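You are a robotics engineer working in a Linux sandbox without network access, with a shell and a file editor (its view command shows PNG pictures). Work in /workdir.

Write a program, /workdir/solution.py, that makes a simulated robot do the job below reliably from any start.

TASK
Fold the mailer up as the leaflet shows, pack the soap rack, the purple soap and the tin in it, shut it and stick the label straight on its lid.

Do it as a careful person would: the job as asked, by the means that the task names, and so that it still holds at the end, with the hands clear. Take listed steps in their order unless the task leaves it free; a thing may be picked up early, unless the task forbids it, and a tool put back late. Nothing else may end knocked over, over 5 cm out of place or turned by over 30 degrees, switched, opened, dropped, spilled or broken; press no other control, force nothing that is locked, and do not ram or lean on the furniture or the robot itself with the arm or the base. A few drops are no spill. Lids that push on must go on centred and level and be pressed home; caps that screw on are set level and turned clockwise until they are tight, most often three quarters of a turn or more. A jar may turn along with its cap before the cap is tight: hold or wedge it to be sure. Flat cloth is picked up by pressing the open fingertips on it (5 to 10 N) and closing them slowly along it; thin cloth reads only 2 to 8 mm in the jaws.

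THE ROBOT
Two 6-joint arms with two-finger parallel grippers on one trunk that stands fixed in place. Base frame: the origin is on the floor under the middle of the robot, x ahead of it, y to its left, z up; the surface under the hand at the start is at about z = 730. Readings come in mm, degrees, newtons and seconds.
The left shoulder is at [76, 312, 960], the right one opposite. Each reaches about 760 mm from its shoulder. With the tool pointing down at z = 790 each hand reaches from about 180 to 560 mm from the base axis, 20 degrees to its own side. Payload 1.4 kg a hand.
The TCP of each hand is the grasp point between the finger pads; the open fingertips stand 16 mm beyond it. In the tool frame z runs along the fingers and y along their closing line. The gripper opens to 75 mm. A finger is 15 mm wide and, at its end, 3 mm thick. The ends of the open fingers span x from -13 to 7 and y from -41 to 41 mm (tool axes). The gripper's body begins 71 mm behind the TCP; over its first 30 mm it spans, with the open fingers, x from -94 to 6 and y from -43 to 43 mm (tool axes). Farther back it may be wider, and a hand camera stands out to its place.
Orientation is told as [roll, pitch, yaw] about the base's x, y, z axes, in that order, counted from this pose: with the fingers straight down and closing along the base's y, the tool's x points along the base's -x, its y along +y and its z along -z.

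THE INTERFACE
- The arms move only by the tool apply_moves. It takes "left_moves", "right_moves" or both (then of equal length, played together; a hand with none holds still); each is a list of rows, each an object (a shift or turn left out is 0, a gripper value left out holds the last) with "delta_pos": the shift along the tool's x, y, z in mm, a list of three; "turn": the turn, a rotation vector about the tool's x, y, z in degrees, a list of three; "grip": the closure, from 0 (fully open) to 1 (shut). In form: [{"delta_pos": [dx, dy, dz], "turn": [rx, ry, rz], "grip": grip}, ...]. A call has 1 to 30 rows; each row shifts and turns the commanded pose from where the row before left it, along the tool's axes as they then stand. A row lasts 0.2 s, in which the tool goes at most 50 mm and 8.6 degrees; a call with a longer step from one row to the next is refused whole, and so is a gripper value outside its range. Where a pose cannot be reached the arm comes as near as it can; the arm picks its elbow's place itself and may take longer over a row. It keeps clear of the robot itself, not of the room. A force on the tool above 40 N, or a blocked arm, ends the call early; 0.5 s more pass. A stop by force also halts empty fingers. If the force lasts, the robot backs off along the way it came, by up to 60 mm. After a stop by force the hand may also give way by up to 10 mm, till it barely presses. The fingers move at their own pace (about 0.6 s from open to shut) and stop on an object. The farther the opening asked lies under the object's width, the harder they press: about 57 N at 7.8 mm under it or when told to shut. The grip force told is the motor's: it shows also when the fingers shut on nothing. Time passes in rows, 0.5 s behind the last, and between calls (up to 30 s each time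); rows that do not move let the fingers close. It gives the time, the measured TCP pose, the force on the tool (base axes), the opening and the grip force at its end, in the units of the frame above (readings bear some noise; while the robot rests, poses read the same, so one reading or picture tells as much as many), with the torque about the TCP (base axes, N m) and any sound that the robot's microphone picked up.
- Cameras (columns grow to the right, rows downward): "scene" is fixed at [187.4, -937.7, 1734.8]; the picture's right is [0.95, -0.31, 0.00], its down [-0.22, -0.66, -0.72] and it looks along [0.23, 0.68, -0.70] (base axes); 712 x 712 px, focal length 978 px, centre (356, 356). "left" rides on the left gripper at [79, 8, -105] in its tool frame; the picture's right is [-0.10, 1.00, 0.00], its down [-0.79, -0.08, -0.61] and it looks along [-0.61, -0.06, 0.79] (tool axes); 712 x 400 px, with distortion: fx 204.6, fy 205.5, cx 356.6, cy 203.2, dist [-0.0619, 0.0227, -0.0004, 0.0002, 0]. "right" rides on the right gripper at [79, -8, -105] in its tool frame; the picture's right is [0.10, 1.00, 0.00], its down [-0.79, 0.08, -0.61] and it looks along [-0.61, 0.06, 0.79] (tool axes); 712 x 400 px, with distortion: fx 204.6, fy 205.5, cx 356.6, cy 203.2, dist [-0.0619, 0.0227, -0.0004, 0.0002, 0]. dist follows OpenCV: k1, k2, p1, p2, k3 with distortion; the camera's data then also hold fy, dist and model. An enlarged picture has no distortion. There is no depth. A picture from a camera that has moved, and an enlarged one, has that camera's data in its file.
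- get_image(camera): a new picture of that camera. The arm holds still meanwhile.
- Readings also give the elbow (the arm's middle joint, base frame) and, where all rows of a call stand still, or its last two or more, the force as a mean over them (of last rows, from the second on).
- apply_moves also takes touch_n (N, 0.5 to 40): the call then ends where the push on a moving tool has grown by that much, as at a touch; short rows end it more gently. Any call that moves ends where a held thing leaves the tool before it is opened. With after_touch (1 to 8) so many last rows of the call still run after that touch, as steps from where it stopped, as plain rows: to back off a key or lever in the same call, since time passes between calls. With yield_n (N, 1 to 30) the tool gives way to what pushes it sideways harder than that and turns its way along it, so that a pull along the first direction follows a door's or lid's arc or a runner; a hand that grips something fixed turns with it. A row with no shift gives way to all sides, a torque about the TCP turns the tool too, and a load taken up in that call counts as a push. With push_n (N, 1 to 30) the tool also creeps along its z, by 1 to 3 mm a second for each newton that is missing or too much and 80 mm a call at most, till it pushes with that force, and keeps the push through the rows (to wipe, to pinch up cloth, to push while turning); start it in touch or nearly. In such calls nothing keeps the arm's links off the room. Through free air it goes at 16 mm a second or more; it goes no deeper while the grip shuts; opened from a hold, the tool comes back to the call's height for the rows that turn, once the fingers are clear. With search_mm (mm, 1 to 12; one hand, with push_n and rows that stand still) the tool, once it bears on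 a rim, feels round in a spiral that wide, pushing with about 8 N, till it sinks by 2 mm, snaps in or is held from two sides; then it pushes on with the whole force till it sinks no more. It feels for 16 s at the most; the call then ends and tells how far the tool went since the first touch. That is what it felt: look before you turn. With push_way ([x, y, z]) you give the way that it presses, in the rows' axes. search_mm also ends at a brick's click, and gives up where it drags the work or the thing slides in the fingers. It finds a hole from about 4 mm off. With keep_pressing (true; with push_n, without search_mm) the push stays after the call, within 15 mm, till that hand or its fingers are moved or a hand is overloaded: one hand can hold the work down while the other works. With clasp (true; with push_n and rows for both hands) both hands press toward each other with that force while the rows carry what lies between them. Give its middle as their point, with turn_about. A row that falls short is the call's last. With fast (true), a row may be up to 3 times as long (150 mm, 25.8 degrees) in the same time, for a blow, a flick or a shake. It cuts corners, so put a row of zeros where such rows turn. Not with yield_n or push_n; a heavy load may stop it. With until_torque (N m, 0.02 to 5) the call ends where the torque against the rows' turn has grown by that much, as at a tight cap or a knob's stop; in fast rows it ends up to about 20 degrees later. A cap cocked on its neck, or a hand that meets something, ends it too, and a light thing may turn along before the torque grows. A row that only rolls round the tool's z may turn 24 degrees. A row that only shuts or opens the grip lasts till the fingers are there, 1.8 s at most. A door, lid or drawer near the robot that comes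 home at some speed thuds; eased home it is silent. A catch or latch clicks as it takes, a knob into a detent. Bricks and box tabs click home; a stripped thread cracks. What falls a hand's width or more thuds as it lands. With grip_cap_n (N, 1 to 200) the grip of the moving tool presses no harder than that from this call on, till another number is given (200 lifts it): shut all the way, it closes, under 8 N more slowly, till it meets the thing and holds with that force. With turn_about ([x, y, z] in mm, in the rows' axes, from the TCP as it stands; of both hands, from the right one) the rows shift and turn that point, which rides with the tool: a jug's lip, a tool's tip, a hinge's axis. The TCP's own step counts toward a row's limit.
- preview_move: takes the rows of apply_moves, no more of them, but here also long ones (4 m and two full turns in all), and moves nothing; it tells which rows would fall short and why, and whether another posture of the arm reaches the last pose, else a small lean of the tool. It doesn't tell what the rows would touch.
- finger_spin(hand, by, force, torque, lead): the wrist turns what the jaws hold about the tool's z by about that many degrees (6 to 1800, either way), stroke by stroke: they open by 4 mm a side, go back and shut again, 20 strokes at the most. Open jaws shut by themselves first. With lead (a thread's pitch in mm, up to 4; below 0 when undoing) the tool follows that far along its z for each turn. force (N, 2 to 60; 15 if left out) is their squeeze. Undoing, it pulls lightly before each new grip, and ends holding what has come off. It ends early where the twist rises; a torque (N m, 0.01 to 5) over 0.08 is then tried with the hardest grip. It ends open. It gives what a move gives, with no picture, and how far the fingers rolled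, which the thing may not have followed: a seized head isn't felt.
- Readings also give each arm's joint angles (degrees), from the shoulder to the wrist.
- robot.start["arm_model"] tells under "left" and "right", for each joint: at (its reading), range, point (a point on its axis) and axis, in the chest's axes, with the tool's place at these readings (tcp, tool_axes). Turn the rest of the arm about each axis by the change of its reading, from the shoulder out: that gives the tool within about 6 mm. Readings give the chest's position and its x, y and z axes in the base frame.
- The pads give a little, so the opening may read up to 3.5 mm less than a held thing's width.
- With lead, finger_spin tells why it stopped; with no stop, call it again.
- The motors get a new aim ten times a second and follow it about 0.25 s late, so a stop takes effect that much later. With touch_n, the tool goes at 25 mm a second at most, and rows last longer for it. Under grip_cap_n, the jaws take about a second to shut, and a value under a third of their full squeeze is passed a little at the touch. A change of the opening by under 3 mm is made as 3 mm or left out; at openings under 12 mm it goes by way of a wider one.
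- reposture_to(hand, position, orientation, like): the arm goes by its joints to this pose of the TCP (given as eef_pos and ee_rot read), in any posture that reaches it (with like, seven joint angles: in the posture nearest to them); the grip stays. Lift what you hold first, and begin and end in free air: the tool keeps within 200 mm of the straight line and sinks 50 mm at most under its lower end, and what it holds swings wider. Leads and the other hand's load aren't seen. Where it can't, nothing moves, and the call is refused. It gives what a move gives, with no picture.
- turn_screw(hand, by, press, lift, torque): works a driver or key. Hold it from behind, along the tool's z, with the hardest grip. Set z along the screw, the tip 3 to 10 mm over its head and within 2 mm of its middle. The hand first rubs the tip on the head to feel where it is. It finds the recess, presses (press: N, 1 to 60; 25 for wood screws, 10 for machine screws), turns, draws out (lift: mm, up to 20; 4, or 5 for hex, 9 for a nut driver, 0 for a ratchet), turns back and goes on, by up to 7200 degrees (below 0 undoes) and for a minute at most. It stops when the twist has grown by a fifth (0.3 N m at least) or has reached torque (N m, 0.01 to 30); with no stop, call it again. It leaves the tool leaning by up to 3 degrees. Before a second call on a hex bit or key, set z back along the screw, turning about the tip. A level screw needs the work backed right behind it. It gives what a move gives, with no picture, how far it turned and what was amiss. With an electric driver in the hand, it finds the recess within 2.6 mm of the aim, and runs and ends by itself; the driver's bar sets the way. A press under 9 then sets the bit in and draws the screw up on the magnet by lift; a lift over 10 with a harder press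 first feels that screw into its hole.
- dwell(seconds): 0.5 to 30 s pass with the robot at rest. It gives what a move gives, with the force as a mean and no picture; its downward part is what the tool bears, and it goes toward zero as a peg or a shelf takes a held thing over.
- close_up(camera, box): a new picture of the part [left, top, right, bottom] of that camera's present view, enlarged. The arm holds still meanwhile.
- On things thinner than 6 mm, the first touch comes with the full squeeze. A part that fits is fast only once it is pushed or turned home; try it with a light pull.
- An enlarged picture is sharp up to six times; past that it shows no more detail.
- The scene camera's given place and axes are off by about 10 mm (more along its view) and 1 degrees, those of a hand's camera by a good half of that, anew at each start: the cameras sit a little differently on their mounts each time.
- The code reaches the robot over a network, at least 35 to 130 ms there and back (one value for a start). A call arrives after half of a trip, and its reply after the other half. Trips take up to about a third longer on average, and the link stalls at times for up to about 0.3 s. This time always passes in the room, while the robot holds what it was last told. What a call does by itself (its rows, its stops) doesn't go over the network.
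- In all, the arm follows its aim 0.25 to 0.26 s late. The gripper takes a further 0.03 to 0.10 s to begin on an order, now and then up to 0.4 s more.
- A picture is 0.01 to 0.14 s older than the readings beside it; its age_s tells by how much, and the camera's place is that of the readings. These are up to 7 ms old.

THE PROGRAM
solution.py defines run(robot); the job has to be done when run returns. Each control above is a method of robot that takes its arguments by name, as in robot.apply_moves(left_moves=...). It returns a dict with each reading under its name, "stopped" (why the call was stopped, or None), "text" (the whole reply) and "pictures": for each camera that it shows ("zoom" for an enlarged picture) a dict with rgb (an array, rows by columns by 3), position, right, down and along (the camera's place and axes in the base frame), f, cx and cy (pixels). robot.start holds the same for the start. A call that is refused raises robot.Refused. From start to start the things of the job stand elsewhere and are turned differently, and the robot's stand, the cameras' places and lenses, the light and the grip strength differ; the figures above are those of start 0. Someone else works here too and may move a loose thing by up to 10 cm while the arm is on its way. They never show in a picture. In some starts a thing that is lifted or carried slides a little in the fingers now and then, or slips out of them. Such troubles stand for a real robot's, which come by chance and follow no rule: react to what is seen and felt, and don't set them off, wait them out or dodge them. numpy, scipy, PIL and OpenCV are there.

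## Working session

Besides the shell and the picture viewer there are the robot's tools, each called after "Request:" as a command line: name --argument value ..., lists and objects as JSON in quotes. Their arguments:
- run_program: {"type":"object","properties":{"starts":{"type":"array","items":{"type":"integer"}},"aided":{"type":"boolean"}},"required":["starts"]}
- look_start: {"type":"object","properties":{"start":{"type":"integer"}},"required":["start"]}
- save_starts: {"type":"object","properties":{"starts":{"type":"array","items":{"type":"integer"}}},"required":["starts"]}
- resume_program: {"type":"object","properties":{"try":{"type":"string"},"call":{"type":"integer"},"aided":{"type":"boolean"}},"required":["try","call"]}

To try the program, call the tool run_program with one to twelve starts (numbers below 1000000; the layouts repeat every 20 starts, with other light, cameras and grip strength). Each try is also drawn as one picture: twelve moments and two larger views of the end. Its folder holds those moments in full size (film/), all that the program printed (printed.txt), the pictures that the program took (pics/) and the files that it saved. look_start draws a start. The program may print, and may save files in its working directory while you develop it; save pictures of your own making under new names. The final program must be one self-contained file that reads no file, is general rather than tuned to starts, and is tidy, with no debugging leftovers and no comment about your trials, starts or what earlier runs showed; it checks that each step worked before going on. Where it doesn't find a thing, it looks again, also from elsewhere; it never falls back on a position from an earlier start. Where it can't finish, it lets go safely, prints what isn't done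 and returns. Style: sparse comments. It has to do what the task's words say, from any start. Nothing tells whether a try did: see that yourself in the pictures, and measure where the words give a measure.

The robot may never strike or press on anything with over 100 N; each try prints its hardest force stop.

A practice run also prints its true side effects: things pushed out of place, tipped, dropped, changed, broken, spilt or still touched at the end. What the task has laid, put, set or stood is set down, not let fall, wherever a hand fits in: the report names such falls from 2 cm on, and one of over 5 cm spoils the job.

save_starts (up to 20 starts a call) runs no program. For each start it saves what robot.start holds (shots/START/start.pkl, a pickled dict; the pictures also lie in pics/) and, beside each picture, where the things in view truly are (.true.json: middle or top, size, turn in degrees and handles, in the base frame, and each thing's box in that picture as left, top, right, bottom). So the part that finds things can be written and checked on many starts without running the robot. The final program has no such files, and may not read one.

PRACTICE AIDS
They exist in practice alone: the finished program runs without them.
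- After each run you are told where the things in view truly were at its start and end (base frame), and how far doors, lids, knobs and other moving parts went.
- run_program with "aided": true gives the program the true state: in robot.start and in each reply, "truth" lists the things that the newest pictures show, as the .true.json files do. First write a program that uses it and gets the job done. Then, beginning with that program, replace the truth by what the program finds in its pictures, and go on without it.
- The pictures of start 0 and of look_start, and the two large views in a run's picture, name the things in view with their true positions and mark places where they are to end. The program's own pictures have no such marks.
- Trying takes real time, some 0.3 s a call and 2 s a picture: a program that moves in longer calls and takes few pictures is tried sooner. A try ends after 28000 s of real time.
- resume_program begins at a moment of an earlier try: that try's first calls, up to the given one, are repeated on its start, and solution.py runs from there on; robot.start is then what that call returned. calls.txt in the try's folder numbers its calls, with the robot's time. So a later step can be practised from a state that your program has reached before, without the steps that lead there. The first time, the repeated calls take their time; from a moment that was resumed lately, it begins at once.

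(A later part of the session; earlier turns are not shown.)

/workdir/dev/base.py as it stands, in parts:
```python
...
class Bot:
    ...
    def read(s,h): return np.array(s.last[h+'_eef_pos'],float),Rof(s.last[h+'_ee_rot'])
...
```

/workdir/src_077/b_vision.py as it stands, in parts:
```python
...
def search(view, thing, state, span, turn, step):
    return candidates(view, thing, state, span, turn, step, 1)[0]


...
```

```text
5 [122] 211s the left front ear: 400,-78,-2 t0 LFE86 BW69 L-22
  swept left back ear 150 81.5
  [141] q0.83 d+1,+6,+0.1 BW63/61 LBE83/82
6 [141] 238s the left back ear: 400,-77,-1 t0 LFE86 LBE82 BW61
  [162] STOP stopped in row 2 (left hand): the held thing left the tool; the comman
  [164] STOP stopped in row 3 (left hand): the held thing left the tool; the comman
  [179] heard: click
  [182] q0.73 d+2,+7,+0.5 BW64/61
7 [182] 305s the left wall: 402,-76,-1 t0 LI85 LT95 BW61
  [189] q0.73 d+1,+6,+0.8
8 [189] 313s e lid to the left hand: 379,-87,13 t0 LI85 LT95 BW61
  !! Setback out of the left arm's reach
9 [189] 313s locking the back wall: 379,-87,13 t0 LI85 LT95 BW61
  [195] q0.71 d+2,+6,+0.8 BW64/61 L-23/?
  !! Setback out of the left arm's reach
9 [195] 324s locking the back wall: 380,-87,13 t0 LI85 LT95 BW61
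  [201] q0.73 d+2,+7,+0.7 BW64/61 L-23/?
  !! Setback out of the left arm's reach
9 [201] 336s locking the back wall: 380,-88,13 t0 LI85 LT95 BW61
  [207] q0.72 d+2,+7,+0.6 BW64/61 L-23/?
  !! Setback out of the left arm's reach
9 [207] 347s locking the back wall: 380,-88,13 t0 LI85 LT95 BW61
Stopped because out of the left arm's reach. Not done: locking the back wall, changing hands, moving the mailer left, the right front ear, the right back ear, the right wall, turning the mailer, the tuck flap, the right wing, changing hands again, turning the mailer back, the left wing, setting the mailer ready, letting the mailer go, packing the soap rack, packing the purple soap, packing the tin, tucking the flap in, pressing the lid home, taking the label, bringing the label to the lid, laying the label on, pressing the label on, checking the lid, clearing the hands

start 31: the program ran to its end; ended at 919 s after 564 calls; force stops 0; side effects: none; picture: runs/080_start31/film.png
truly, at the start (base frame, mm): mailer middle [404.0, -81.0, 731.0], turned -92.0 degrees; soap rack middle [545.0, 254.0, 750.0], turned -89.0 degrees; mailer inside top [408.0, -82.0, 733.0], turned -92.0 degrees; purple soap middle [375.0, 242.0, 750.0], turned -82.0 degrees; tin middle [460.0, 248.0, 750.0], turned -96.0 degrees; label middle [453.0, -390.0, 806.0], turned -90.0 degrees; mailer front wall middle [324.0, -79.0, 731.0], turned to -0.0 degrees (shut 90.0, open 0.0); mailer right front ear middle [322.0, -178.0, 731.0], turned to -0.0 degrees (shut 90.0, open 0.0); mailer left front ear middle [329.0, 21.0, 731.0], turned to -0.0 degrees (shut 90.0, open 0.0); mailer left inner wall middle [411.0, 111.0, 731.0], turned to -0.0 degrees (shut 90.0, open 0.0);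 mailer right outer wall middle [399.0, -199.0, 731.0], turned to -0.0 degrees (shut 90.0, open 0.0); mailer left wall top middle [409.0, 74.0, 731.0], turned to -0.0 degrees (shut 90.0, open 0.0); mailer left outer wall middle [408.0, 36.0, 731.0], turned to -0.0 degrees (shut 90.0, open 0.0); mailer right wall top middle [398.0, -237.0, 731.0], turned to -0.0 degrees (shut 90.0, open 0.0); order board middle [460.0, 248.0, 736.0], turned -86.0 degrees; mailer back wall middle [484.0, -84.0, 731.0], turned to -0.0 degrees (shut 90.0, open 0.0)
truly, at the end (base frame, mm): mailer middle [385.0, 44.0, 731.0], turned -104.0 degrees; mailer inside top [389.0, 43.0, 733.0], turned -104.0 degrees; purple soap middle [390.0, 49.0, 757.0], turned -17.0 degrees; tin middle [388.0, 48.0, 774.0], turned -116.0 degrees; label middle [383.0, 16.0, 800.0], turned -103.0 degrees; label feeder middle [490.0, -390.0, 767.0], turned -90.0 degrees; mailer left wall top middle [405.0, 122.0, 800.0], turned to 94.0 degrees (shut 90.0, open 0.0); order board middle [460.0, 248.0, 736.0], turned -86.0 degrees; mailer left front ear middle [380.0, 128.0, 765.0], turned to 89.4 degrees (shut 90.0, open 0.0); mailer left outer wall middle [406.0, 125.0, 766.0], turned to 89.6 degrees (shut 90.0, open 0.0); mailer left lid wing middle [406.0, 113.0, 774.0], turned to 89.1 degrees (shut 90.0, open 0.0); mailer left inner wall middle [404.0, 118.0, 766.0], turned to 85.4 degrees (shut 90.0, open 0.0); mailer right wall top middle [366.0, -34.0, 800.0], turned to 94.5 degrees (shut 90.0, open 0.0); mailer lid middle [386.0, 44.0, 799.0], turned to 91.5 degrees (shut 90.0, open 0.0); mailer front wall middle [341.0, 55.0, 766.0], turned to 89.3 degrees (shut 90.0, open 0.0); mailer tuck flap middle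 [344.0, 54.0, 766.0], turned to 88.2 degrees (shut 90.0, open 0.0)
truly, parts that move: mailer front wall turns from 90 (shut) to 0 (open) degrees: -0 at the start, -10.4 to 139.5 on the way, 89.3 at the end; mailer right front ear turns from 90 (shut) to 0 (open) degrees: -0 at the start, -7.6 to 150.2 on the way, 89.4 at the end; mailer left front ear turns from 90 (shut) to 0 (open) degrees: -0 at the start, -1.2 to 144.9 on the way, 89.4 at the end; mailer left inner wall turns from 90 (shut) to 0 (open) degrees: -0 at the start, -0 to 110.6 on the way, 85.4 at the end; mailer right outer wall turns from 90 (shut) to 0 (open) degrees: -0 at the start, -1.8 to 90.3 on the way, 89.6 at the end; mailer left wall top turns from 90 (shut) to 0 (open) degrees: -0 at the start, -0 to 100 on the way, 94 at the end; mailer left outer wall turns from 90 (shut) to 0 (open) degrees: -0 at the start, -1.7 to 90.4 on the way, 89.6 at the end; mailer right wall top turns from 90 (shut) to 0 (open) degrees: -0 at the start, -0 to 98.1 on the way, 94.5 at the end
4 BW91/90 RFE88/86
12 [234] 392s the right front ear: 405,36,1 t1 RFE86 L-26
  swept right back ear 149 85.3
  [255] q0.78 d-8,-9,-0.4 BW89/89 RBE87/?
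13 [255] 420s the right back ear: 405,37,1 t0 RFE86 L-26
  [276] STOP stopped in row 3 (right hand): the held thing left the tool; the comma
  [279] heard: click
  [290] q0.67 d-9,-9,-0.8 BW89/89
14 [290] 476s the right wall: 411,30,1 t2 RT95 RI85
  [297] q0.73 d-7,-7,-0.7
15 [297] 485s turning the mailer: 392,50,-20 t1 RT95 RI85
  [312] q0.74 d-7,-6,-0.8 L-35/? TF72/?
16 [312] 512s the tuck flap: 395,51,-19 t0 RT95 RI85
  swept right wing 158 93.0
  [330] q0.75 d-7,-8,-0.8 L-36/? RW93/?
17 [330] 542s the right wing: 394,52,-19 t0 RT95 RI85
18 [339] 561s changing hands again: 397,53,-18 t1 LI85 RT95 RI85
  [346] q0.78 d-7,-6,-1.5
19 [346] 571s urning the mailer back: 390,16,11 t0 LI85 RT95 RI85
  swept left wing 154 87.5
  [363] q0.76 d-8,-6,-1.8 L-39/? LW89/?
20 [363] 600s the left wing: 390,15,11 t0 LI85 RT95 RI85
  [370] q0.78 d-6,-5,-0.8
21 [370] 609s tting the mailer ready: 398,46,-13 t1 LI85 RT95 RI85
22 [374] 618s letting the mailer go: 398,48,-13 t0 LI85 LT94 L-38 TF70
  found [538.6 244.5 752.   89.4] ([545.0, 254.0, 750.0], 1.0)
  [402] q0.89 d-8,-5,-1.2 TF75/70
23 [402] 658s packing the soap rack: 405,43,-16 t0 LI85 LT94 L-36 TF70
  found [371.1 236.4 742.9 -83.3] ([375.0, 242.0, 750.0], 8.0)
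  [427] q0.90 d-8,-5,-0.9 TF75/70
24 [427] 694s acking the purple soap: 405,42,-17 t0 LI85 LT94 L-36 TF70
  found [455.1 239.5 743.   -0. ] ([460.0, 248.0, 750.0], -6.0)
  [452] q0.87 d-8,-5,-0.8 TF74/70
25 [452] 725s packing the tin: 405,42,-17 t0 LI85 LT94 L-36 TF70
  [453] q0.88 d-8,-5,-0.7 L-39/-36 TF74/70
  [478] q0.83 d-7,-6,-1.6 L58/58 TF119/109 LW86/89
26 [478] 776s tucking the flap in: 387,45,-14 t0 LI85 LT94 L58 TF109
  [492] q0.85 d-6,-3,-1.3 L87/92 LW86/89
27 [492] 803s pressing the lid home: 387,45,-14 t0 LI85 LT94
  found [ 432.7 -402.9  805.1   -1.2] ([453.0, -390.0, 806.0], 0.0)
28 [506] 825s taking the label: 387,45,-14 t0 LI85 LT94
  in hand [ 18.  -7. 113.] y0 t43 true [ 18. -13. 106.] y1 t42
29 [511] 835s g the label to the lid: 387,45,-14 t0 LT94 RT94 RI85
  [526] anchor left
30 [534] 870s laying the label on: 385,44,-14 t0 LI85 LT94
  [536] q0.83 d-8,-6,-1.3 L86/92 LW86/89
31 [560] 913s pressing the label on: 385,44,-14 t0 LT94 RT94 RI85
  [562] q0.84 d-6,-3,-0.9 L87/92
32 [563] 916s checking the lid: 385,44,-14 t0 LI85 LT94
33 [564] 919s clearing the hands: 385,44,-14 t0 LI85 LT94 RT94

start 34: the program ran to its end; ended at 899 s after 562 calls; force stops 0; side effects: none; picture: runs/080_start34/film.png
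truly, at the start (base frame, mm): mailer middle [430.0, -55.0, 731.0], turned -83.0 degrees; soap rack middle [552.0, 253.0, 750.0], turned -90.0 degrees; mailer inside top [434.0, -54.0, 733.0], turned -83.0 degrees; purple soap middle [382.0, 245.0, 750.0], turned -83.0 degrees; tin middle [467.0, 249.0, 750.0], turned -97.0 degrees; label middle [453.0, -390.0, 806.0], turned -90.0 degrees; mailer front wall middle [351.0, -64.0, 731.0], turned to -0.0 degrees (shut 90.0, open 0.0); mailer right front ear middle [365.0, -163.0, 731.0], turned to -0.0 degrees (shut 90.0, open 0.0); mailer left inner wall middle [407.0, 137.0, 731.0], turned to 0.0 degrees (shut 90.0, open 0.0); mailer left wall top middle [411.0, 100.0, 731.0], turned to 0.0 degrees (shut 90.0, open 0.0); mailer right outer wall middle [445.0, -172.0, 731.0], turned to -0.0 degrees (shut 90.0, open 0.0); mailer left front ear middle [340.0, 35.0, 731.0], turned to -0.0 degrees (shut 90.0, open 0.0); order board middle [467.0, 249.0, 736.0], turned -87.0 degrees; mailer right wall top middle [449.0, -209.0, 731.0], turned to -0.0 degrees (shut 90.0, open 0.0); mailer left outer wall middle [416.0, 63.0, 731.0], turned to -0.0 degrees (shut 90.0, open 0.0); mailer right inner wall middle [454.0, -246.0, 731.0], turned to -0.0 degrees (shut 90.0, open 0.0)
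truly, at the end (base frame, mm): mailer middle [381.0, 52.0, 731.0], turned -101.0 degrees; mailer inside top [385.0, 51.0, 733.0], turned -101.0 degrees; purple soap middle [384.0, 56.0, 757.0], turned -15.0 degrees; tin middle [383.0, 54.0, 774.0], turned -113.0 degrees; label middle [377.0, 23.0, 800.0], turned -99.0 degrees; mailer left wall top middle [396.0, 130.0, 800.0], turned to 91.4 degrees (shut 90.0, open 0.0); label feeder middle [490.0, -390.0, 767.0], turned -90.0 degrees; mailer left front ear middle [371.0, 136.0, 765.0], turned to 89.4 degrees (shut 90.0, open 0.0); mailer left outer wall middle [397.0, 134.0, 766.0], turned to 89.6 degrees (shut 90.0, open 0.0); order board middle [467.0, 249.0, 736.0], turned -87.0 degrees; mailer left lid wing middle [397.0, 121.0, 774.0], turned to 92.1 degrees (shut 90.0, open 0.0); mailer left inner wall middle [396.0, 127.0, 767.0], turned to 88.0 degrees (shut 90.0, open 0.0); mailer lid middle [381.0, 52.0, 798.0], turned to 91.5 degrees (shut 90.0, open 0.0); mailer front wall middle [336.0, 61.0, 766.0], turned to 89.3 degrees (shut 90.0, open 0.0); mailer tuck flap middle [339.0, 60.0, 766.0], turned to 88.1 degrees (shut 90.0, open 0.0); mailer right wall top middle [365.0, -27.0, 801.0], turned to 90.4 degrees (shut 90.0, open 0.0)
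truly, parts that move: mailer front wall turns from 90 (shut) to 0 (open) degrees: -0 at the start, -6.5 to 139.9 on the way, 89.3 at the end; mailer right front ear turns from 90 (shut) to 0 (open) degrees: -0 at the start, -8.6 to 158.6 on the way, 89.4 at the end; mailer left inner wall turns from 90 (shut) to 0 (open) degrees: 0 at the start, 0 to 107.6 on the way, 88 at the end; mailer left wall top turns from 90 (shut) to 0 (open) degrees: 0 at the start, 0 to 98.5 on the way, 91.4 at the end; mailer right outer wall turns from 90 (shut) to 0 (open) degrees: -0 at the start, -2 to 90.4 on the way, 89.6 at the end; mailer left front ear turns from 90 (shut) to 0 (open) degrees: -0 at the start, -1.2 to 145.9 on the way, 89.4 at the end; mailer right wall top turns from 90 (shut) to 0 (open) degrees: -0 at the start, -0 to 98.2 on the way, 90.4 at the end; mailer left outer wall turns from 90 (shut) to 0 (open) degrees: -0 at the start, -1.8 to 90.4 on the way, 89.6 at the end
back wall: 386,-74,15 t0 L-26
10 [204] 341s changing hands: 388,-75,15 t0 L-25
  [210] q0.78 d-2,-8,-1.7
11 [210] 351s moving the mailer left: 395,36,2 t0 L-25
  swept right front ear 160 90.6
  [231] q0.78 d-2,-9,-1.5 BW91/90 RFE93/91
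12 [231] 379s the right front ear: 397,39,3 t0 L-25
  swept right back ear 148 85.8
  [253] q0.79 d-2,-9,-1.5 BW89/89 RBE88/?
13 [253] 408s the right back ear: 398,39,3 t0 L-25
  [273] STOP stopped in row 2 (right hand): the held thing left the tool; the comma
  [277] heard: click
  [287] q0.70 d-2,-9,-0.8 BW89/89
14 [287] 462s the right wall: 399,31,1 t1 L-26
  [294] q0.76 d-1,-7,-1.4
15 [294] 471s turning the mailer: 388,50,-19 t1 L-26
  [309] q0.75 d-2,-6,-1.3 L-37/? TF74/?
16 [309] 498s the tuck flap: 391,50,-18 t0
  swept right wing 155 90.6
  [327] q0.75 d-2,-7,-1.2 L-36/? RW90/?
17 [327] 526s the right wing: 391,50,-18 t0
18 [336] 546s changing hands again: 392,50,-17 t2
  [341] q0.75 d-1,-7,-1.3
19 [341] 554s urning the mailer back: 385,16,11 t0
  swept left wing 162 92.2
  [357] q0.76 d-1,-6,-2.1 L-41/? LW94/?
20 [357] 582s the left wing: 385,15,11 t0
  [364] q0.78 d-1,-5,-1.9 RW94/90
21 [364] 591s tting the mailer ready: 392,47,-12 t1
22 [368] 600s letting the mailer go: 391,48,-12 t0 L-36 TF70
  found [553.3 242.5 751.9  87.8] ([552.0, 253.0, 750.0], 0.0)
  [393] q0.81 d-1,-6,-1.4 L-41/-36 TF73/69 RW94/90
23 [393] 636s packing the soap rack: 395,47,-13 t0 L-36 TF69
  found [385.5 239.  742.9 -84.9] ([382.0, 245.0, 750.0], 7.0)
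  [420] q0.80 d-1,-6,-1.4 L-41/-36 TF74/69 RW93/90
24 [420] 673s acking the purple soap: 395,47,-13 t0 L-36 TF69
  found [469.9 240.9 743.   -0. ] ([467.0, 249.0, 750.0], -7.0)
  [445] q0.80 d-1,-6,-1.4 L-41/-36 TF73/69 RW94/90
25 [445] 704s packing the tin: 395,47,-13 t0 L-36 TF69
  [446] q0.80 d-1,-6,-1.4 L-41/-36 TF74/69 RW94/90
  [471] q0.75 d-1,-6,-1.9 L72/92 TF116/88
26 [471] 754s tucking the flap in: 381,51,-11 t0
  [485] q0.85 d+1,-4,-1.5
27 [485] 781s pressing the lid home: 381,51,-11 t0
  found [ 439.4 -403.6  805.2   -1.4] ([453.0, -390.0, 806.0], 0.0)
  [491] anchor right
28 [500] 803s taking the label: 381,51,-11 t0
  in hand [ 22. -12. 113.] y-2 t43 true [ 21. -18. 106.] y0 t42
29 [505] 813s g the label to the lid: 381,51,-11 t0
30 [527] 847s laying the label on: 381,52,-11 t0
  [529] q0.85 d-1,-6,-1.8 L86/92
31 [558] 894s pressing the label on: 381,52,-11 t0
  [560] q0.85 d+0,-4,-1.4
32 [561] 897s checking the lid: 381,52,-11 t0
33 [562] 899s clearing the hands: 381,52,-11 t0

start 36: the program ran to its end; ended at 884 s after 568 calls; force stops 0; side effects: none; picture: runs/080_start36/film.png
truly, at the start (base frame, mm): mailer middle [390.0, -91.0, 731.0], turned -113.0 degrees; soap rack middle [544.0, 270.0, 750.0], turned -86.0 degrees; mailer inside top [394.0, -93.0, 733.0], turned -113.0 degrees; purple soap middle [376.0, 249.0, 750.0], turned -79.0 degrees; tin middle [460.0, 259.0, 750.0], turned -93.0 degrees; label middle [451.0, -392.0, 806.0], turned -88.0 degrees; mailer right front ear middle [279.0, -152.0, 731.0], turned to -0.0 degrees (shut 90.0, open 0.0); mailer front wall middle [317.0, -60.0, 731.0], turned to -0.0 degrees (shut 90.0, open 0.0); mailer right outer wall middle [344.0, -200.0, 731.0], turned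 to -0.0 degrees (shut 90.0, open 0.0); mailer right wall top middle [329.0, -235.0, 731.0], turned to -0.0 degrees (shut 90.0, open 0.0); mailer right inner wall middle [315.0, -269.0, 731.0], turned to -0.0 degrees (shut 90.0, open 0.0); mailer right back ear middle [423.0, -213.0, 731.0], turned to 0.0 degrees (shut 90.0, open 0.0); mailer back wall middle [464.0, -122.0, 731.0], turned to -0.0 degrees (shut 90.0, open 0.0); mailer left front ear middle [357.0, 31.0, 731.0], turned to -0.0 degrees (shut 90.0, open 0.0); mailer left outer wall middle [436.0, 18.0, 731.0], turned to -0.0 degrees (shut 90.0, open 0.0); mailer left back ear middle [501.0, -30.0, 731.0], turned to 0.0 degrees (shut 90.0, open 0.0)
truly, at the end (base frame, mm): mailer middle [389.0, 44.0, 731.0], turned -104.0 degrees; mailer inside top [392.0, 43.0, 733.0], turned -104.0 degrees; purple soap middle [393.0, 49.0, 757.0], turned -16.0 degrees; tin middle [392.0, 49.0, 774.0], turned -115.0 degrees; label middle [383.0, 22.0, 800.0], turned -102.0 degrees; label feeder middle [488.0, -390.0, 767.0], turned -88.0 degrees; mailer left wall top middle [407.0, 122.0, 800.0], turned to 92.5 degrees (shut 90.0, open 0.0); order board middle [460.0, 259.0, 736.0], turned -83.0 degrees; mailer left front ear middle [382.0, 128.0, 765.0], turned to 89.4 degrees (shut 90.0, open 0.0); mailer left outer wall middle [408.0, 125.0, 766.0], turned to 89.6 degrees (shut 90.0, open 0.0); mailer left lid wing middle [408.0, 113.0, 774.0], turned to 90.5 degrees (shut 90.0, open 0.0); mailer left inner wall middle [406.0, 118.0, 767.0], turned to 86.9 degrees (shut 90.0, open 0.0); mailer right wall top middle [370.0, -34.0, 800.0], turned to 94.6 degrees (shut 90.0, open 0.0); mailer front wall middle [344.0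, 54.0, 766.0], turned to 89.3 degrees (shut 90.0, open 0.0); mailer lid middle [389.0, 44.0, 798.0], turned to 91.5 degrees (shut 90.0, open 0.0); mailer tuck flap middle [347.0, 54.0, 766.0], turned to 88.1 degrees (shut 90.0, open 0.0)
truly, parts that move: mailer right front ear turns from 90 (shut) to 0 (open) degrees: -0 at the start, -9 to 153.9 on the way, 89.4 at the end; mailer front wall turns from 90 (shut) to 0 (open) degrees: -0 at the start, -6.9 to 140 on the way, 89.3 at the end; mailer right outer wall turns from 90 (shut) to 0 (open) degrees: -0 at the start, -1.9 to 90.4 on the way, 89.6 at the end; mailer right wall top turns from 90 (shut) to 0 (open) degrees: -0 at the start, -0 to 98.2 on the way, 94.6 at the end; mailer right inner wall turns from 90 (shut) to 0 (open) degrees: -0 at the start, -0 to 109.4 on the way, 84.8 at the end; mailer right back ear turns from 90 (shut) to 0 (open) degrees: 0 at the start, -1.2 to 148.5 on the way, 89.4 at the end; mailer back wall turns from 90 (shut) to 0 (open) degrees: -0 at the start, -2 to 119.3 on the way, 91.1 at the end; mailer left front ear turns from 90 (shut) to 0 (open) degrees: -0 at the start, -1.1 to 152.3 on the way, 89.4 at the end
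9 BW91/91 LW2/-2 RFE93/88
12 [241] 382s the right front ear: 403,34,3 t2 L-24
  swept right back ear 148 None
  [262] q0.75 d-6,-7,-1.2 BW89/89 LW2/-2 RBE87/?
13 [262] 408s the right back ear: 403,33,2 t1 L-24
  [283] STOP stopped in row 3 (right hand): the held thing left the tool; the comma
  [286] heard: click
  [297] q0.71 d-6,-6,-1.3 BW89/89 L-20/-24
14 [297] 462s the right wall: 406,28,1 t2 RI85 L-24
  [304] q0.77 d-6,-5,-1.8
15 [304] 470s turning the mailer: 392,49,-19 t2 RI85 L-24
  [319] q0.73 d-7,-5,-2.2 L-35/? TF72/?
16 [319] 498s the tuck flap: 395,49,-18 t1 RT95 RI85
  swept right wing 161 94.2
  [338] q0.77 d-7,-5,-1.8 L-36/? RW94/?
17 [338] 526s the right wing: 395,49,-18 t1 RT95 RI85
18 [346] 544s changing hands again: 395,50,-18 t1 RT95 RI85 RW94 LI87
  [353] q0.75 d-5,-4,-2.0
19 [353] 554s urning the mailer back: 388,15,12 t0 RT95 RI85 RW94 LI87
  swept left wing 161 91.6
  [370] q0.77 d-6,-4,-2.5 L-38/? LW93/?
20 [370] 581s the left wing: 388,15,12 t0 RT95 RI85 RW94 LI87
  [377] q0.76 d-5,-3,-1.9
21 [377] 590s tting the mailer ready: 394,43,-13 t0 RT95 RI85 RW94 LI87
22 [381] 599s letting the mailer go: 397,46,-13 t0 RW94 LI87 L-36 TF69
  found [541.5 260.8 751.9  91.6] ([544.0, 270.0, 750.0], 4.0)
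  [407] q0.84 d-6,-3,-1.8 L-38/-35 TF72/68
23 [407] 635s packing the soap rack: 403,39,-17 t0 RW94 LI87 L-35 TF68
  found [375.3 246.8 742.8 -80.9] ([376.0, 249.0, 750.0], 11.0)
  [432] q0.85 d-6,-3,-1.8 L-38/-35 TF72/68
24 [432] 668s acking the purple soap: 403,39,-17 t0 RW94 LI87 L-35 TF68
  found [459.1 254.1 743.    0. ] ([460.0, 259.0, 750.0], -3.0)
  [456] q0.85 d-6,-3,-1.8 L-38/-35 TF72/68
25 [456] 696s packing the tin: 403,39,-17 t0 RW94 LI87 L-35 TF68
  [457] q0.86 d-6,-3,-1.8 L-38/-35 TF72/68
  [481] q0.76 d-5,-3,-1.7 L71/92 TF116/88 LW86/90
26 [481] 745s tucking the flap in: 389,43,-14 t0 LI87
  [494] q0.83 d-4,-1,-1.4 L88/92 LW86/90
27 [494] 771s pressing the lid home: 389,43,-14 t0 LI87
  found [ 432.7 -403.5  805.6    0.4] ([451.0, -392.0, 806.0], 2.0)
28 [508] 791s taking the label: 389,43,-14 t0 LI87
  in hand [ 17. -14. 115.] y-2 t42 true [ 17. -15. 111.] y0 t42
29 [514] 802s g the label to the lid: 389,43,-14 t0 RT95 RI85 RW94
30 [534] 833s laying the label on: 389,44,-13 t0 LI87
  [536] q0.82 d-6,-3,-2.5 L85/92 LW86/90
31 [564] 878s pressing the label on: 389,44,-14 t0 RT95 RI85 RW94
  [566] q0.84 d-5,+0,-1.1 LW86/90
32 [567] 881s checking the lid: 389,44,-14 t0 LI87
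33 [568] 884s clearing the hands: 389,44,-14 t0 RT95 LI87

start 37: the program ran to its end; ended at 907 s after 559 calls; force stops 0; side effects: none; picture: runs/080_start37/film.png
truly, at the start (base frame, mm): mailer middle [456.0, -86.0, 731.0], turned -106.0 degrees; soap rack middle [538.0, 245.0, 750.0], turned -93.0 degrees; mailer inside top [460.0, -87.0, 733.0], turned -106.0 degrees; purple soap middle [368.0, 245.0, 750.0], turned -86.0 degrees; tin middle [453.0, 245.0, 750.0], turned -100.0 degrees; label middle [453.0, -390.0, 806.0], turned -90.0 degrees; label feeder middle [490.0, -390.0, 767.0], turned -90.0 degrees; mailer right inner wall middle [404.0, -272.0, 731.0], turned to -0.0 degrees (shut 90.0, open 0.0); mailer right wall top middle [414.0, -236.0, 731.0], turned to -0.0 degrees (shut 90.0, open 0.0); order board middle [453.0, 245.0, 736.0], turned -90.0 degrees; mailer right outer wall middle [424.0, -200.0, 731.0], turned to -0.0 degrees (shut 90.0, open 0.0); mailer right front ear middle [354.0, -161.0, 731.0], turned to -0.0 degrees (shut 90.0, open 0.0); mailer right back ear middle [505.0, -203.0, 731.0], turned to 0.0 degrees (shut 90.0, open 0.0)
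truly, at the end (base frame, mm): mailer middle [399.0, 42.0, 731.0], turned -104.0 degrees; mailer inside top [403.0, 41.0, 733.0], turned -104.0 degrees; purple soap middle [404.0, 47.0, 757.0], turned -18.0 degrees; tin middle [405.0, 46.0, 774.0], turned -119.0 degrees; label middle [396.0, 16.0, 800.0], turned -102.0 degrees; order board middle [453.0, 245.0, 736.0], turned -90.0 degrees; mailer left wall top middle [419.0, 120.0, 800.0], turned to 92.0 degrees (shut 90.0, open 0.0); label feeder middle [490.0, -390.0, 767.0], turned -90.0 degrees; mailer left front ear middle [394.0, 126.0, 765.0], turned to 89.4 degrees (shut 90.0, open 0.0); mailer left outer wall middle [420.0, 123.0, 766.0], turned to 89.6 degrees (shut 90.0, open 0.0); mailer left inner wall middle [418.0, 116.0, 767.0], turned to 87.4 degrees (shut 90.0, open 0.0); mailer left lid wing middle [419.0, 110.0, 774.0], turned to 93.8 degrees (shut 90.0, open 0.0); mailer front wall middle [355.0, 54.0, 766.0], turned to 89.3 degrees (shut 90.0, open 0.0); mailer lid middle [399.0, 42.0, 798.0], turned to 91.5 degrees (shut 90.0, open 0.0); mailer tuck flap middle [358.0, 53.0, 766.0], turned to 88.1 degrees (shut 90.0, open 0.0); mailer right wall top middle [379.0, -35.0, 800.0], turned to 93.7 degrees (shut 90.0, open 0.0)
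truly, parts that move: mailer right inner wall turns from 90 (shut) to 0 (open) degrees: -0 at the start, -0 to 110.7 on the way, 85.7 at the end; mailer right wall top turns from 90 (shut) to 0 (open) degrees: -0 at the start, -0 to 98.1 on the way, 93.7 at the end; mailer right outer wall turns from 90 (shut) to 0 (open) degrees: -0 at the start, -1.8 to 90.4 on the way, 89.6 at the end; mailer right front ear turns from 90 (shut) to 0 (open) degrees: -0 at the start, -8 to 158.1 on the way, 89.4 at the end; mailer right back ear turns from 90 (shut) to 0 (open) degrees: 0 at the start, -1.2 to 149 on the way, 89.4 at the end; mailer front wall turns from 90 (shut) to 0 (open) degrees: -0 at the start, -8.5 to 139.8 on the way, 89.3 at the end; mailer right lid wing turns from 90 (shut) to 0 (open) degrees: 0 at the start, -1.2 to 159.2 on the way, 92.8 at the end; mailer left inner wall turns from 90 (shut) to 0 (open) degrees: -0 at the start, -0 to 109.3 on the way, 87.4 at the end
t0 L-22
  swept right front ear 163 90.6
  [232] q0.78 d-10,+4,+1.8 BW91/90 RFE97/91
12 [232] 387s the right front ear: 403,25,-1 t0 L-22
  swept right back ear 148 85.5
  [253] q0.78 d-10,+4,+1.7 BW89/88 RBE88/?
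13 [253] 415s the right back ear: 403,25,-1 t0 L-22
  [274] STOP stopped in row 3 (right hand): the held thing left the tool; the comma
  [277] heard: click
  [288] q0.73 d-10,+4,+0.6 BW89/89
14 [288] 471s the right wall: 403,22,-2 t0 RI86 L-22
  [295] q0.75 d-10,+5,+1.1
15 [295] 480s turning the mailer: 394,37,-22 t0 RI86 L-22
  [310] q0.74 d-9,+5,+0.3 L-36/? TF70/?
16 [310] 507s the tuck flap: 397,40,-20 t0 RI86 RT94
  swept right wing 158 93.0
  [328] q0.77 d-11,+4,+1.6 L-37/? RW93/?
17 [328] 536s the right wing: 397,40,-21 t0 RI86 RT94
18 [337] 555s changing hands again: 400,40,-20 t2 RI86 RT94
  [342] q0.75 d-8,+6,+0.5
19 [342] 564s urning the mailer back: 390,5,10 t1 RI86 RT94
  swept left wing 158 94.0
  [359] q0.78 d-9,+6,+0.8 L-39/? LW95/?
20 [359] 592s the left wing: 390,5,9 t0 RI86 RT94
  [366] q0.80 d-9,+8,+0.3
21 [366] 602s tting the mailer ready: 401,33,-15 t1 RI86 RT94
22 [370] 611s letting the mailer go: 403,36,-16 t0 LW94 L-36 TF69
  found [519.3 254.3 751.9  87.1] ([538.0, 245.0, 750.0], -3.0)
  [396] q0.85 d-11,+8,+0.5 L-40/-36 TF72/69
23 [396] 648s packing the soap rack: 408,35,-16 t0 LW94 L-36 TF69
  found [352.8 252.8 742.9  94.4] ([368.0, 245.0, 750.0], 4.0)
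  [422] q0.84 d-11,+8,+0.6 L-41/-36 TF72/69
24 [422] 684s acking the purple soap: 408,35,-16 t0 LW94 L-36 TF69
  found [436.5 252.9 743.    0. ] ([453.0, 245.0, 750.0], -10.0)
  [427] anchor left
  [448] q0.87 d-10,+8,+0.5 L-40/-36 TF72/69
25 [448] 716s packing the tin: 408,35,-16 t0 LW94 L-36 TF69
  [449] q0.88 d-10,+8,+0.6 L-39/-36 TF72/69
  [473] q0.77 d-9,+8,+0.6 L75/92 TF115/88
26 [473] 765s tucking the flap in: 398,38,-14 t0 LW94
  [487] anchor left
  [488] q0.81 d-8,+10,+1.1 L87/91
27 [488] 793s pressing the lid home: 398,38,-14 t0 LW94
  found [ 447.3 -387.6  805.2    0.8] ([453.0, -390.0, 806.0], 0.0)
28 [502] 814s taking the label: 398,38,-14 t0 LW94
  in hand [ 17. -11. 114.] y-2 t43 true [ 17. -14. 108.] y0 t42
29 [507] 824s g the label to the lid: 398,38,-14 t0 RI86 RT94
30 [528] 858s laying the label on: 399,42,-14 t0 LW94
  [530] q0.81 d-10,+9,+0.5 L85/92
31 [555] 901s pressing the label on: 399,42,-14 t0 RI86 RT94 LW94
  [557] q0.81 d-9,+11,+0.8 L88/92
32 [558] 904s checking the lid: 399,42,-14 t0 LW94
33 [559] 907s clearing the hands: 399,42,-14 t0 LW94

start 38: the program ran to its end; ended at 916 s after 583 calls; force stops 0; side effects: none; picture: runs/080_start38/film.png
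truly, at the start (base frame, mm): mailer middle [411.0, -66.0, 731.0], turned -124.0 degrees; soap rack middle [540.0, 249.0, 750.0], turned -92.0 degrees; mailer inside top [415.0, -68.0, 733.0], turned -124.0 degrees; purple soap middle [370.0, 247.0, 750.0], turned -85.0 degrees; tin middle [455.0, 248.0, 750.0], turned -99.0 degrees; label middle [465.0, -386.0, 806.0], turned -102.0 degrees; mailer right front ear middle [290.0, -104.0, 731.0], turned to -0.0 degrees (shut 90.0, open 0.0); mailer right outer wall middle [345.0, -163.0, 731.0], turned to -0.0 degrees (shut 90.0, open 0.0); mailer front wall middle [345.0, -21.0, 731.0], turned to -0.0 degrees (shut 90.0, open 0.0); mailer right wall top middle [324.0, -195.0, 731.0], turned to -0.0 degrees (shut 90.0, open 0.0); mailer right inner wall middle [303.0, -225.0, 731.0], turned to -0.0 degrees (shut 90.0, open 0.0); mailer right back ear middle [420.0, -192.0, 731.0], turned to 0.0 degrees (shut 90.0, open 0.0); mailer back wall middle [478.0, -111.0, 731.0], turned to -0.0 degrees (shut 90.0, open 0.0); mailer left front ear middle [403.0, 61.0, 731.0], turned to -0.0 degrees (shut 90.0, open 0.0); mailer left outer wall middle [478.0, 32.0, 731.0], turned to -0.0 degrees (shut 90.0, open 0.0); mailer right lid wing middle [487.0, -234.0, 731.0], turned to 0.0 degrees (shut 90.0, open 0.0)
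truly, at the end (base frame, mm): mailer middle [379.0, 37.0, 731.0], turned -107.0 degrees; mailer inside top [383.0, 36.0, 733.0], turned -107.0 degrees; purple soap middle [382.0, 42.0, 757.0], turned -18.0 degrees; tin middle [384.0, 41.0, 774.0], turned -121.0 degrees; label middle [373.0, 20.0, 800.0], turned -107.0 degrees; mailer left wall top middle [403.0, 114.0, 801.0], turned to 90.3 degrees (shut 90.0, open 0.0); order board middle [455.0, 248.0, 736.0], turned -89.0 degrees; mailer left front ear middle [378.0, 121.0, 765.0], turned to 89.4 degrees (shut 90.0, open 0.0); mailer left outer wall middle [404.0, 117.0, 766.0], turned to 89.6 degrees (shut 90.0, open 0.0); label feeder middle [502.0, -393.0, 767.0], turned -102.0 degrees; mailer left lid wing middle [403.0, 104.0, 774.0], turned to 91.8 degrees (shut 90.0, open 0.0); mailer left inner wall middle [402.0, 110.0, 767.0], turned to 89.1 degrees (shut 90.0, open 0.0); mailer front wall middle [335.0, 51.0, 766.0], turned to 89.3 degrees (shut 90.0, open 0.0); mailer lid middle [379.0, 37.0, 799.0], turned to 91.4 degrees (shut 90.0, open 0.0); mailer tuck flap middle [338.0, 50.0, 766.0], turned to 88.3 degrees (shut 90.0, open 0.0); mailer right wall top middle [355.0, -39.0, 800.0], turned to 93.7 degrees (shut 90.0, open 0.0)
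truly, parts that move: mailer right front ear turns from 90 (shut) to 0 (open) degrees: -0 at the start, -9.8 to 165.7 on the way, 89.4 at the end; mailer right outer wall turns from 90 (shut) to 0 (open) degrees: -0 at the start, -2 to 90.4 on the way, 89.6 at the end; mailer front wall turns from 90 (shut) to 0 (open) degrees: -0 at the start, -4.4 to 140 on the way, 89.3 at the end; mailer right wall top turns from 90 (shut) to 0 (open) degrees: -0 at the start, -0 to 98.3 on the way, 93.7 at the end; mailer right inner wall turns from 90 (shut) to 0 (open) degrees: -0 at the start, -0 to 108.9 on the way, 85.7 at the end; mailer right back ear turns from 90 (shut) to 0 (open) degrees: 0 at the start, -1.3 to 145.7 on the way, 89.4 at the end; mailer back wall turns from 90 (shut) to 0 (open) degrees: -0 at the start, -1 to 135.8 on the way, 91.1 at the end; mailer left front ear turns from 90 (shut) to 0 (open) degrees: -0 at the start, -1.2 to 144.2 on the way, 89.4 at the end
t front ear 166 None
  [234] q0.75 d+6,+7,+2.2 BW91/90 RFE91/95
12 [234] 374s the right front ear: 387,23,-1 t0 RFE95 L-16
  [236] anchor right
  swept right back ear 149 82.8
  [253] q0.74 d+5,+8,+2.1 BW90/88 LW2/-2 RBE112/?
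13 [253] 399s the right back ear: 387,23,-1 t0 RFE95 L-16
  [273] STOP stopped in row 2 (right hand): the held thing left the tool; the comma
  [290] heard: click
  [293] q0.77 d+6,+7,+1.3 BW89/89
14 [293] 463s the right wall: 391,18,-1 t0 RI86 L-16
  [299] q0.78 d+6,+8,+1.3
15 [299] 471s turning the mailer: 378,36,-23 t0 RI86 L-16
  [314] q0.77 d+6,+8,+1.2 L-38/? TF68/?
16 [314] 497s the tuck flap: 380,37,-22 t0 RT94 RI86
  swept right wing 155 85.2
  [331] q0.78 d+4,+7,+1.5 L-38/? RW86/?
  swept right wing 159 92.6
  [346] q0.78 d+4,+7,+1.4 L-38/? RW94/?
17 [346] 549s the right wing: 380,37,-22 t0 RT94 RI86
18 [354] 567s changing hands again: 381,37,-21 t1 RT94 RI86
  [361] q0.74 d+8,+8,+1.6
19 [361] 577s urning the mailer back: 378,5,9 t1 RT94 RI86
  swept left wing 156 91.9
  [380] q0.78 d+6,+8,+0.8 L-39/? LW93/?
20 [380] 606s the left wing: 379,5,9 t1 RT94 RI86
  [387] q0.76 d+6,+10,+1.2
21 [387] 616s tting the mailer ready: 388,30,-16 t2 RT94 RI86
22 [391] 624s letting the mailer go: 393,35,-17 t0 L-35 TF66
  found [535.5 261.8 751.9  88.7] ([540.0, 249.0, 750.0], -2.0)
  [416] q0.88 d+5,+10,+0.8 L-39/-35 TF70/66
23 [416] 660s packing the soap rack: 394,35,-16 t0 L-35 TF66
  found [369.1 256.2 742.8 -84. ] ([370.0, 247.0, 750.0], 5.0)
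  [441] q0.84 d+5,+10,+1.8 L-40/-35 TF70/66
24 [441] 694s acking the purple soap: 394,35,-17 t0 L-35 TF66
  found [452.5 259.4 743.   -0. ] ([455.0, 248.0, 750.0], -9.0)
  [465] q0.88 d+4,+11,+1.8 L-40/-35 TF70/66
25 [465] 723s packing the tin: 394,35,-17 t0 L-35 TF66
  [466] q0.88 d+5,+10,+1.8 L-40/-35 TF70/66
  [491] q0.76 d+6,+9,+1.0 L36/71 TF124/105
26 [491] 773s tucking the flap in: 381,37,-17 t0 L71 TF105
  [505] q0.82 d+7,+13,+1.4 L87/91
27 [505] 799s pressing the lid home: 381,37,-17 t0
  found [ 479.4 -378.9  805.5  -10.2] ([465.0, -386.0, 806.0], -12.0)
28 [519] 820s taking the label: 381,37,-17 t0
  in hand [ 14. -17. 115.] y0 t41 true [ 14. -16. 116.] y0 t42
29 [525] 830s g the label to the lid: 381,37,-17 t0 RT94 RI86
30 [547] 863s laying the label on: 379,37,-17 t0
  [549] q0.81 d+5,+10,+1.3 L86/90
31 [579] 910s pressing the label on: 379,37,-17 t0 RT94 RI86
  [581] q0.82 d+7,+12,+1.5 L88/91
32 [582] 913s checking the lid: 379,37,-17 t0
33 [583] 916s clearing the hands: 379,37,-17 t0

start 39: the program ran to its end; ended at 950 s after 587 calls; force stops 1, the hardest at 43 N; side effects: none; picture: runs/080_start39/film.png
truly, at the start (base frame, mm): mailer middle [466.0, -96.0, 731.0], turned -93.0 degrees; soap rack middle [545.0, 260.0, 750.0], turned -93.0 degrees; mailer inside top [470.0, -96.0, 733.0], turned -93.0 degrees; purple soap middle [375.0, 260.0, 750.0], turned -86.0 degrees; tin middle [460.0, 260.0, 750.0], turned -100.0 degrees; label middle [463.0, -400.0, 806.0], turned -77.0 degrees; mailer front wall middle [387.0, -92.0, 731.0], turned to -0.0 degrees (shut 90.0, open 0.0); mailer right front ear middle [384.0, -192.0, 731.0], turned to -0.0 degrees (shut 90.0, open 0.0); mailer left front ear middle [392.0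, 7.0, 731.0], turned to -0.0 degrees (shut 90.0, open 0.0); mailer right outer wall middle [461.0, -214.0, 731.0], turned to -0.0 degrees (shut 90.0, open 0.0); mailer left outer wall middle [472.0, 22.0, 731.0], turned to -0.0 degrees (shut 90.0, open 0.0); mailer right wall top middle [459.0, -252.0, 731.0], turned to -0.0 degrees (shut 90.0, open 0.0); order board middle [460.0, 260.0, 736.0], turned -90.0 degrees; mailer left wall top middle [473.0, 60.0, 731.0], turned to -0.0 degrees (shut 90.0, open 0.0); mailer right inner wall middle [458.0, -288.0, 731.0], turned to -0.0 degrees (shut 90.0, open 0.0); mailer left inner wall middle [475.0, 97.0, 731.0], turned to -0.0 degrees (shut 90.0, open 0.0)
truly, at the end (base frame, mm): mailer middle [374.0, 52.0, 731.0], turned -103.0 degrees; mailer inside top [378.0, 51.0, 733.0], turned -103.0 degrees; purple soap middle [378.0, 56.0, 757.0], turned -15.0 degrees; tin middle [375.0, 57.0, 774.0], turned -118.0 degrees; label middle [370.0, 22.0, 800.0], turned -101.0 degrees; mailer left wall top middle [392.0, 130.0, 800.0], turned to 91.1 degrees (shut 90.0, open 0.0); mailer left front ear middle [367.0, 136.0, 765.0], turned to 89.4 degrees (shut 90.0, open 0.0); order board middle [460.0, 260.0, 736.0], turned -90.0 degrees; label feeder middle [499.0, -392.0, 767.0], turned -77.0 degrees; mailer left outer wall middle [393.0, 133.0, 766.0], turned to 89.6 degrees (shut 90.0, open 0.0); mailer left lid wing middle [393.0, 121.0, 774.0], turned to 90.3 degrees (shut 90.0, open 0.0); mailer left inner wall middle [391.0, 126.0, 767.0], turned to 88.3 degrees (shut 90.0, open 0.0); mailer lid middle [374.0, 52.0, 798.0], turned to 91.5 degrees (shut 90.0, open 0.0); mailer front wall middle [329.0, 62.0, 766.0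], turned to 89.3 degrees (shut 90.0, open 0.0); mailer tuck flap middle [332.0, 62.0, 766.0], turned to 88.1 degrees (shut 90.0, open 0.0); mailer right wall top middle [356.0, -26.0, 800.0], turned to 90.8 degrees (shut 90.0, open 0.0)
truly, parts that move: mailer front wall turns from 90 (shut) to 0 (open) degrees: -0 at the start, -6.3 to 140.5 on the way, 89.3 at the end; mailer right front ear turns from 90 (shut) to 0 (open) degrees: -0 at the start, -10.1 to 157.3 on the way, 89.4 at the end; mailer left front ear turns from 90 (shut) to 0 (open) degrees: -0 at the start, -1.2 to 147.8 on the way, 89.4 at the end; mailer right outer wall turns from 90 (shut) to 0 (open) degrees: -0 at the start, -1.7 to 90.3 on the way, 89.6 at the end; mailer left outer wall turns from 90 (shut) to 0 (open) degrees: -0 at the start, -1.7 to 90.4 on the way, 89.6 at the end; mailer right wall top turns from 90 (shut) to 0 (open) degrees: -0 at the start, -0 to 98.2 on the way, 90.8 at the end; mailer left wall top turns from 90 (shut) to 0 (open) degrees: -0 at the start, -0 to 100.2 on the way, 91.1 at the end; mailer right inner wall turns from 90 (shut) to 0 (open) degrees: -0 at the start, -0 to 110.5 on the way, 88.6 at the end
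ar: 387,33,1 t0 L-21
  [275] STOP stopped in row 3 (right hand): the held thing left the tool; the comma
  [291] heard: click
  [294] q0.70 d+8,-5,-0.6 BW88/89
14 [294] 479s the right wall: 391,29,1 t1 L-20
  [300] q0.71 d+8,-4,-1.1
15 [300] 488s turning the mailer: 378,47,-20 t1 L-20
  [315] q0.74 d+7,-4,-1.0 L-37/? TF71/?
16 [315] 515s the tuck flap: 380,47,-20 t0
  swept right wing 161 91.6
  [332] q0.77 d+7,-4,-0.5 L-38/? RW92/?
17 [332] 543s the right wing: 380,47,-20 t0
18 [340] 562s changing hands again: 381,47,-20 t1
  [347] q0.75 d+9,-4,-1.4
19 [347] 572s urning the mailer back: 372,14,11 t0
  swept left wing 155 90.5
  [364] q0.75 d+8,-3,-1.0 L-39/? LW88/?
20 [364] 600s the left wing: 372,13,10 t0
  [371] q0.77 d+8,-2,-0.6
21 [371] 610s tting the mailer ready: 385,40,-14 t1
22 [375] 619s letting the mailer go: 387,43,-14 t0 L-36 TF68
  found [550.2 255.  751.9  85.9] ([545.0, 260.0, 750.0], -3.0)
  [401] q0.83 d+8,-2,-0.9 L-40/-36 TF71/68 RW95/92
23 [401] 657s packing the soap rack: 388,43,-14 t0 L-36 TF68
  found [383.  257.3 742.9  93.1] ([375.0, 260.0, 750.0], 4.0)
  [428] q0.82 d+8,-2,-0.9 L-40/-36 TF71/68
24 [428] 695s acking the purple soap: 388,43,-14 t0 L-36 TF68
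  found [467.2 256.7 743.   -0. ] ([460.0, 260.0, 750.0], -10.0)
  [453] q0.82 d+7,-2,-0.9 L-40/-36 TF71/68 RW95/92
25 [453] 725s packing the tin: 388,43,-14 t0 L-36 TF68
  [454] q0.83 d+8,-2,-0.9 L-40/-36 TF71/68 RW95/92
  [479] q0.76 d+8,-1,-1.0 L76/92 TF118/88 LW87/90
26 [479] 776s tucking the flap in: 376,47,-12 t0
  [493] q0.83 d+9,+1,-0.6 LW87/90
27 [493] 803s pressing the lid home: 376,47,-12 t0
  found [ 463.1 -410.7  805.3   12.4] ([463.0, -400.0, 806.0], 13.0)
  [506] STOP stopped in row 2 (right hand): the force on the tool passed its limit 
  !! Setback stopped in row 2 (right hand): the force on the tool passed its limit at 43 N (the readings are from after the stop); the commanded pose is now the measured one
28 [506] 821s taking the label: 376,47,-12 t0
  found [ 466.3 -412.   805.3   11.8] ([466.0, -401.0, 805.0], 12.0)
  [520] anchor right
28 [528] 855s taking the label: 376,47,-12 t0
  in hand [ 18. -11. 113.] y-2 t42 true [ 18. -18. 107.] y0 t42
29 [534] 865s g the label to the lid: 376,47,-12 t0
30 [556] 900s laying the label on: 374,52,-13 t0
  [558] q0.83 d+8,-2,-0.7 L84/92 LW87/90
31 [583] 944s pressing the label on: 374,52,-13 t0
  [585] q0.83 d+9,+1,-0.4 LW87/90
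32 [586] 947s checking the lid: 374,52,-13 t0
33 [587] 950s clearing the hands: 374,52,-13 t0
```

```bash
cd /workdir && cp -r src src_080
cat > dev/sum.py <<'P'
import sys,re,glob
for d in sorted(glob.glob('/workdir/runs/%s_start*'%sys.argv[1]),key=lambda s:int(s.split('start')[-1])):
    T=open(d+'/trace.txt').read().split('\n'); P=open(d+'/printed.txt').read()
    def seq(steps,key):
        out=[];last=None
        for l in T:
            st=l.split('.')[0]
            if st.isdigit() and int(st) in steps:
                m=re.search(r' %s(-?\d+)'%key,l)
                if st!=last: out.append('|'); last=st
                if m and out[-1]!=m.group(1): out.append(m.group(1))
        return out
    tf=[int(x) for x in seq([26],'TF') if x!='|']
    print(d.split('start')[-1],'BW',' '.join(re.findall(r'^[4679] \[.*?BW(\d+)',P,re.M)),'TFmax',max(tf or [0]),'L',' '.join(x for x in seq(range(27,34),'L') if x not in('91','92')),'|',[l[3:45] for l in P.split('\n') if '!!' in l])
P
python3 dev/sum.py 080; grep -E '^23\.' runs/080_start26/trace.txt | sed -E 's/ (LI|LT|RT|RI|RW|TF)[0-9]+//g; s/ pack:[0-9]+//' | cut -c1-130 | sed -n 6,22p
```

```text
9 BW 68 60 61 TFmax 127 L | | | | 90 | | | | ['! Setback stopped in row 2 (right hand): t']
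10 BW 70 60 61 TFmax 132 L | | | | 90 | | | | []
24 BW 70 60 60 TFmax 128 L | | | | | | | | []
25 BW 69 60 61 TFmax 124 L | | | | | | | | []
26 BW 70 63 64 TFmax 136 L | 52 62 72 83 | | | 86 79 86 85 87 89 90 | | | | []
28 BW 69 61 61 61 61 61 61 TFmax 0 L  | ["! Setback out of the left arm's reach", "! Setback out of the left arm's reach", "! Setback out of the left arm's reach", "! Setback out of the left arm's reach"]
31 BW 69 60 61 TFmax 129 L | 58 59 71 84 | | | | | | | []
34 BW 69 61 62 TFmax 129 L | | | | | | | | []
36 BW 70 61 61 TFmax 127 L | | | | | | | | []
37 BW 70 60 61 TFmax 128 L | | | | | | | | []
38 BW 69 57 58 TFmax 130 L | 71 76 84 | | | 90 88 89 90 | 90 | | | []
39 BW 68 60 60 TFmax 126 L | | | | | | | | ['! Setback stopped in row 2 (right hand): t']
23.385 396,37,-15 t0 LW93 L-37 l@[58 234 12] e[-4 -2 -3] w70.0 f[0 -1 3] soa[72. 245. 20.] y9 t0
23.386 396,37,-15 t0 LW93 L-37 l@[67 238 21] e[5 1 6] w49.3 f[4 0 -2] soa[74. 246. 20.] y9 t0
23.387 396,37,-15 t0 LW93 L-37 l@[62 237 75] e[0 0 1] w49.3 f[-1 0 -4] soa[70. 246. 74.] y8 t1
23.388 396,37,-15 t0 LW93 L-37 l@[-19 151 107] e[-5 1 -6] w49.3 f[6 0 -1] soa[-16. 157. 103.] y-2 t13
23.389 389,15,-17 t0 LW93 L-36 l@[3 -4 97] e[-2 -3 -1] w49.3 f[-5 4 1] soa[5. 25. 91.] y-1 t14
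23.391 389,15,-17 t0 LW93 L-36 l@[3 1 86] e[-4 1 -4] w49.3 f[-1 -1 3] soa[4. 29. 81.] y0 t13
23.392 389,15,-17 t0 LW93 L-36 l@[8 2 91] e[1 2 0] w49.3 f[-1 1 -4] soa[9. 30. 84.] y1 t14
23.393 389,15,-17 t0 LW93 L-36 l@[9 -1 93] e[2 -1 1] w49.3 f[5 -4 -2] soa[11. 29. 86.] y1 t15
23.394 389,15,-17 t0 LW93 L-36 l@[5 2 64] e[-2 2 0] w49.3 f[-5 4 1] soa[6. 31. 58.] y0 t14
23.395 393,14,-18 t6 LW92 L-36 l@[11 -4 43] e[3 -4 3] w49.3 f[-4 4 1] soa[7. 25. 39.] y2 t8
23.396 398,12,-17 t10 BW88 L-45 l@[18 -4 27] e[11 -4 9] w49.3 f[-5 3 5] soa[10. 26. 24.] y1 t4
23.397 397,12,-17 t5 BW87 L-55 l@[15 -4 20] e[7 -3 8] w49.3 f[-3 0 8] soa[8. 28. 18.] y1 t2
23.398 395,15,-19 t3 BW87 l@[11 -2 15] e[3 -2 3] w49.3 f[-1 -2 7] soa[6. 28. 13.] y3 t3
23.399 395,15,-19 t3 BW87 l@[11 -2 15] e[3 -2 3] w49.3 f[-6 3 7] soa[6. 28. 13.] y3 t3
23.400 395,15,-19 t2 BW86 L-63 l@[11 -1 13] e[4 -1 8] w49.3 f[-6 3 12] soa[6. 28. 12.] y2 t2
23.401 396,19,-21 t1 BW86 l@[9 -1 8] e[2 0 2] w57.1 f[0 0 2] soa[6. 27. 12.] y1 t1
23.402 386,28,-21 t0 LW79 L-37 l@[-41 0 117] e[-2 0 -1] w57.1 f[4 -3 -2] soa[5. 26. 11.] y2 t0
```

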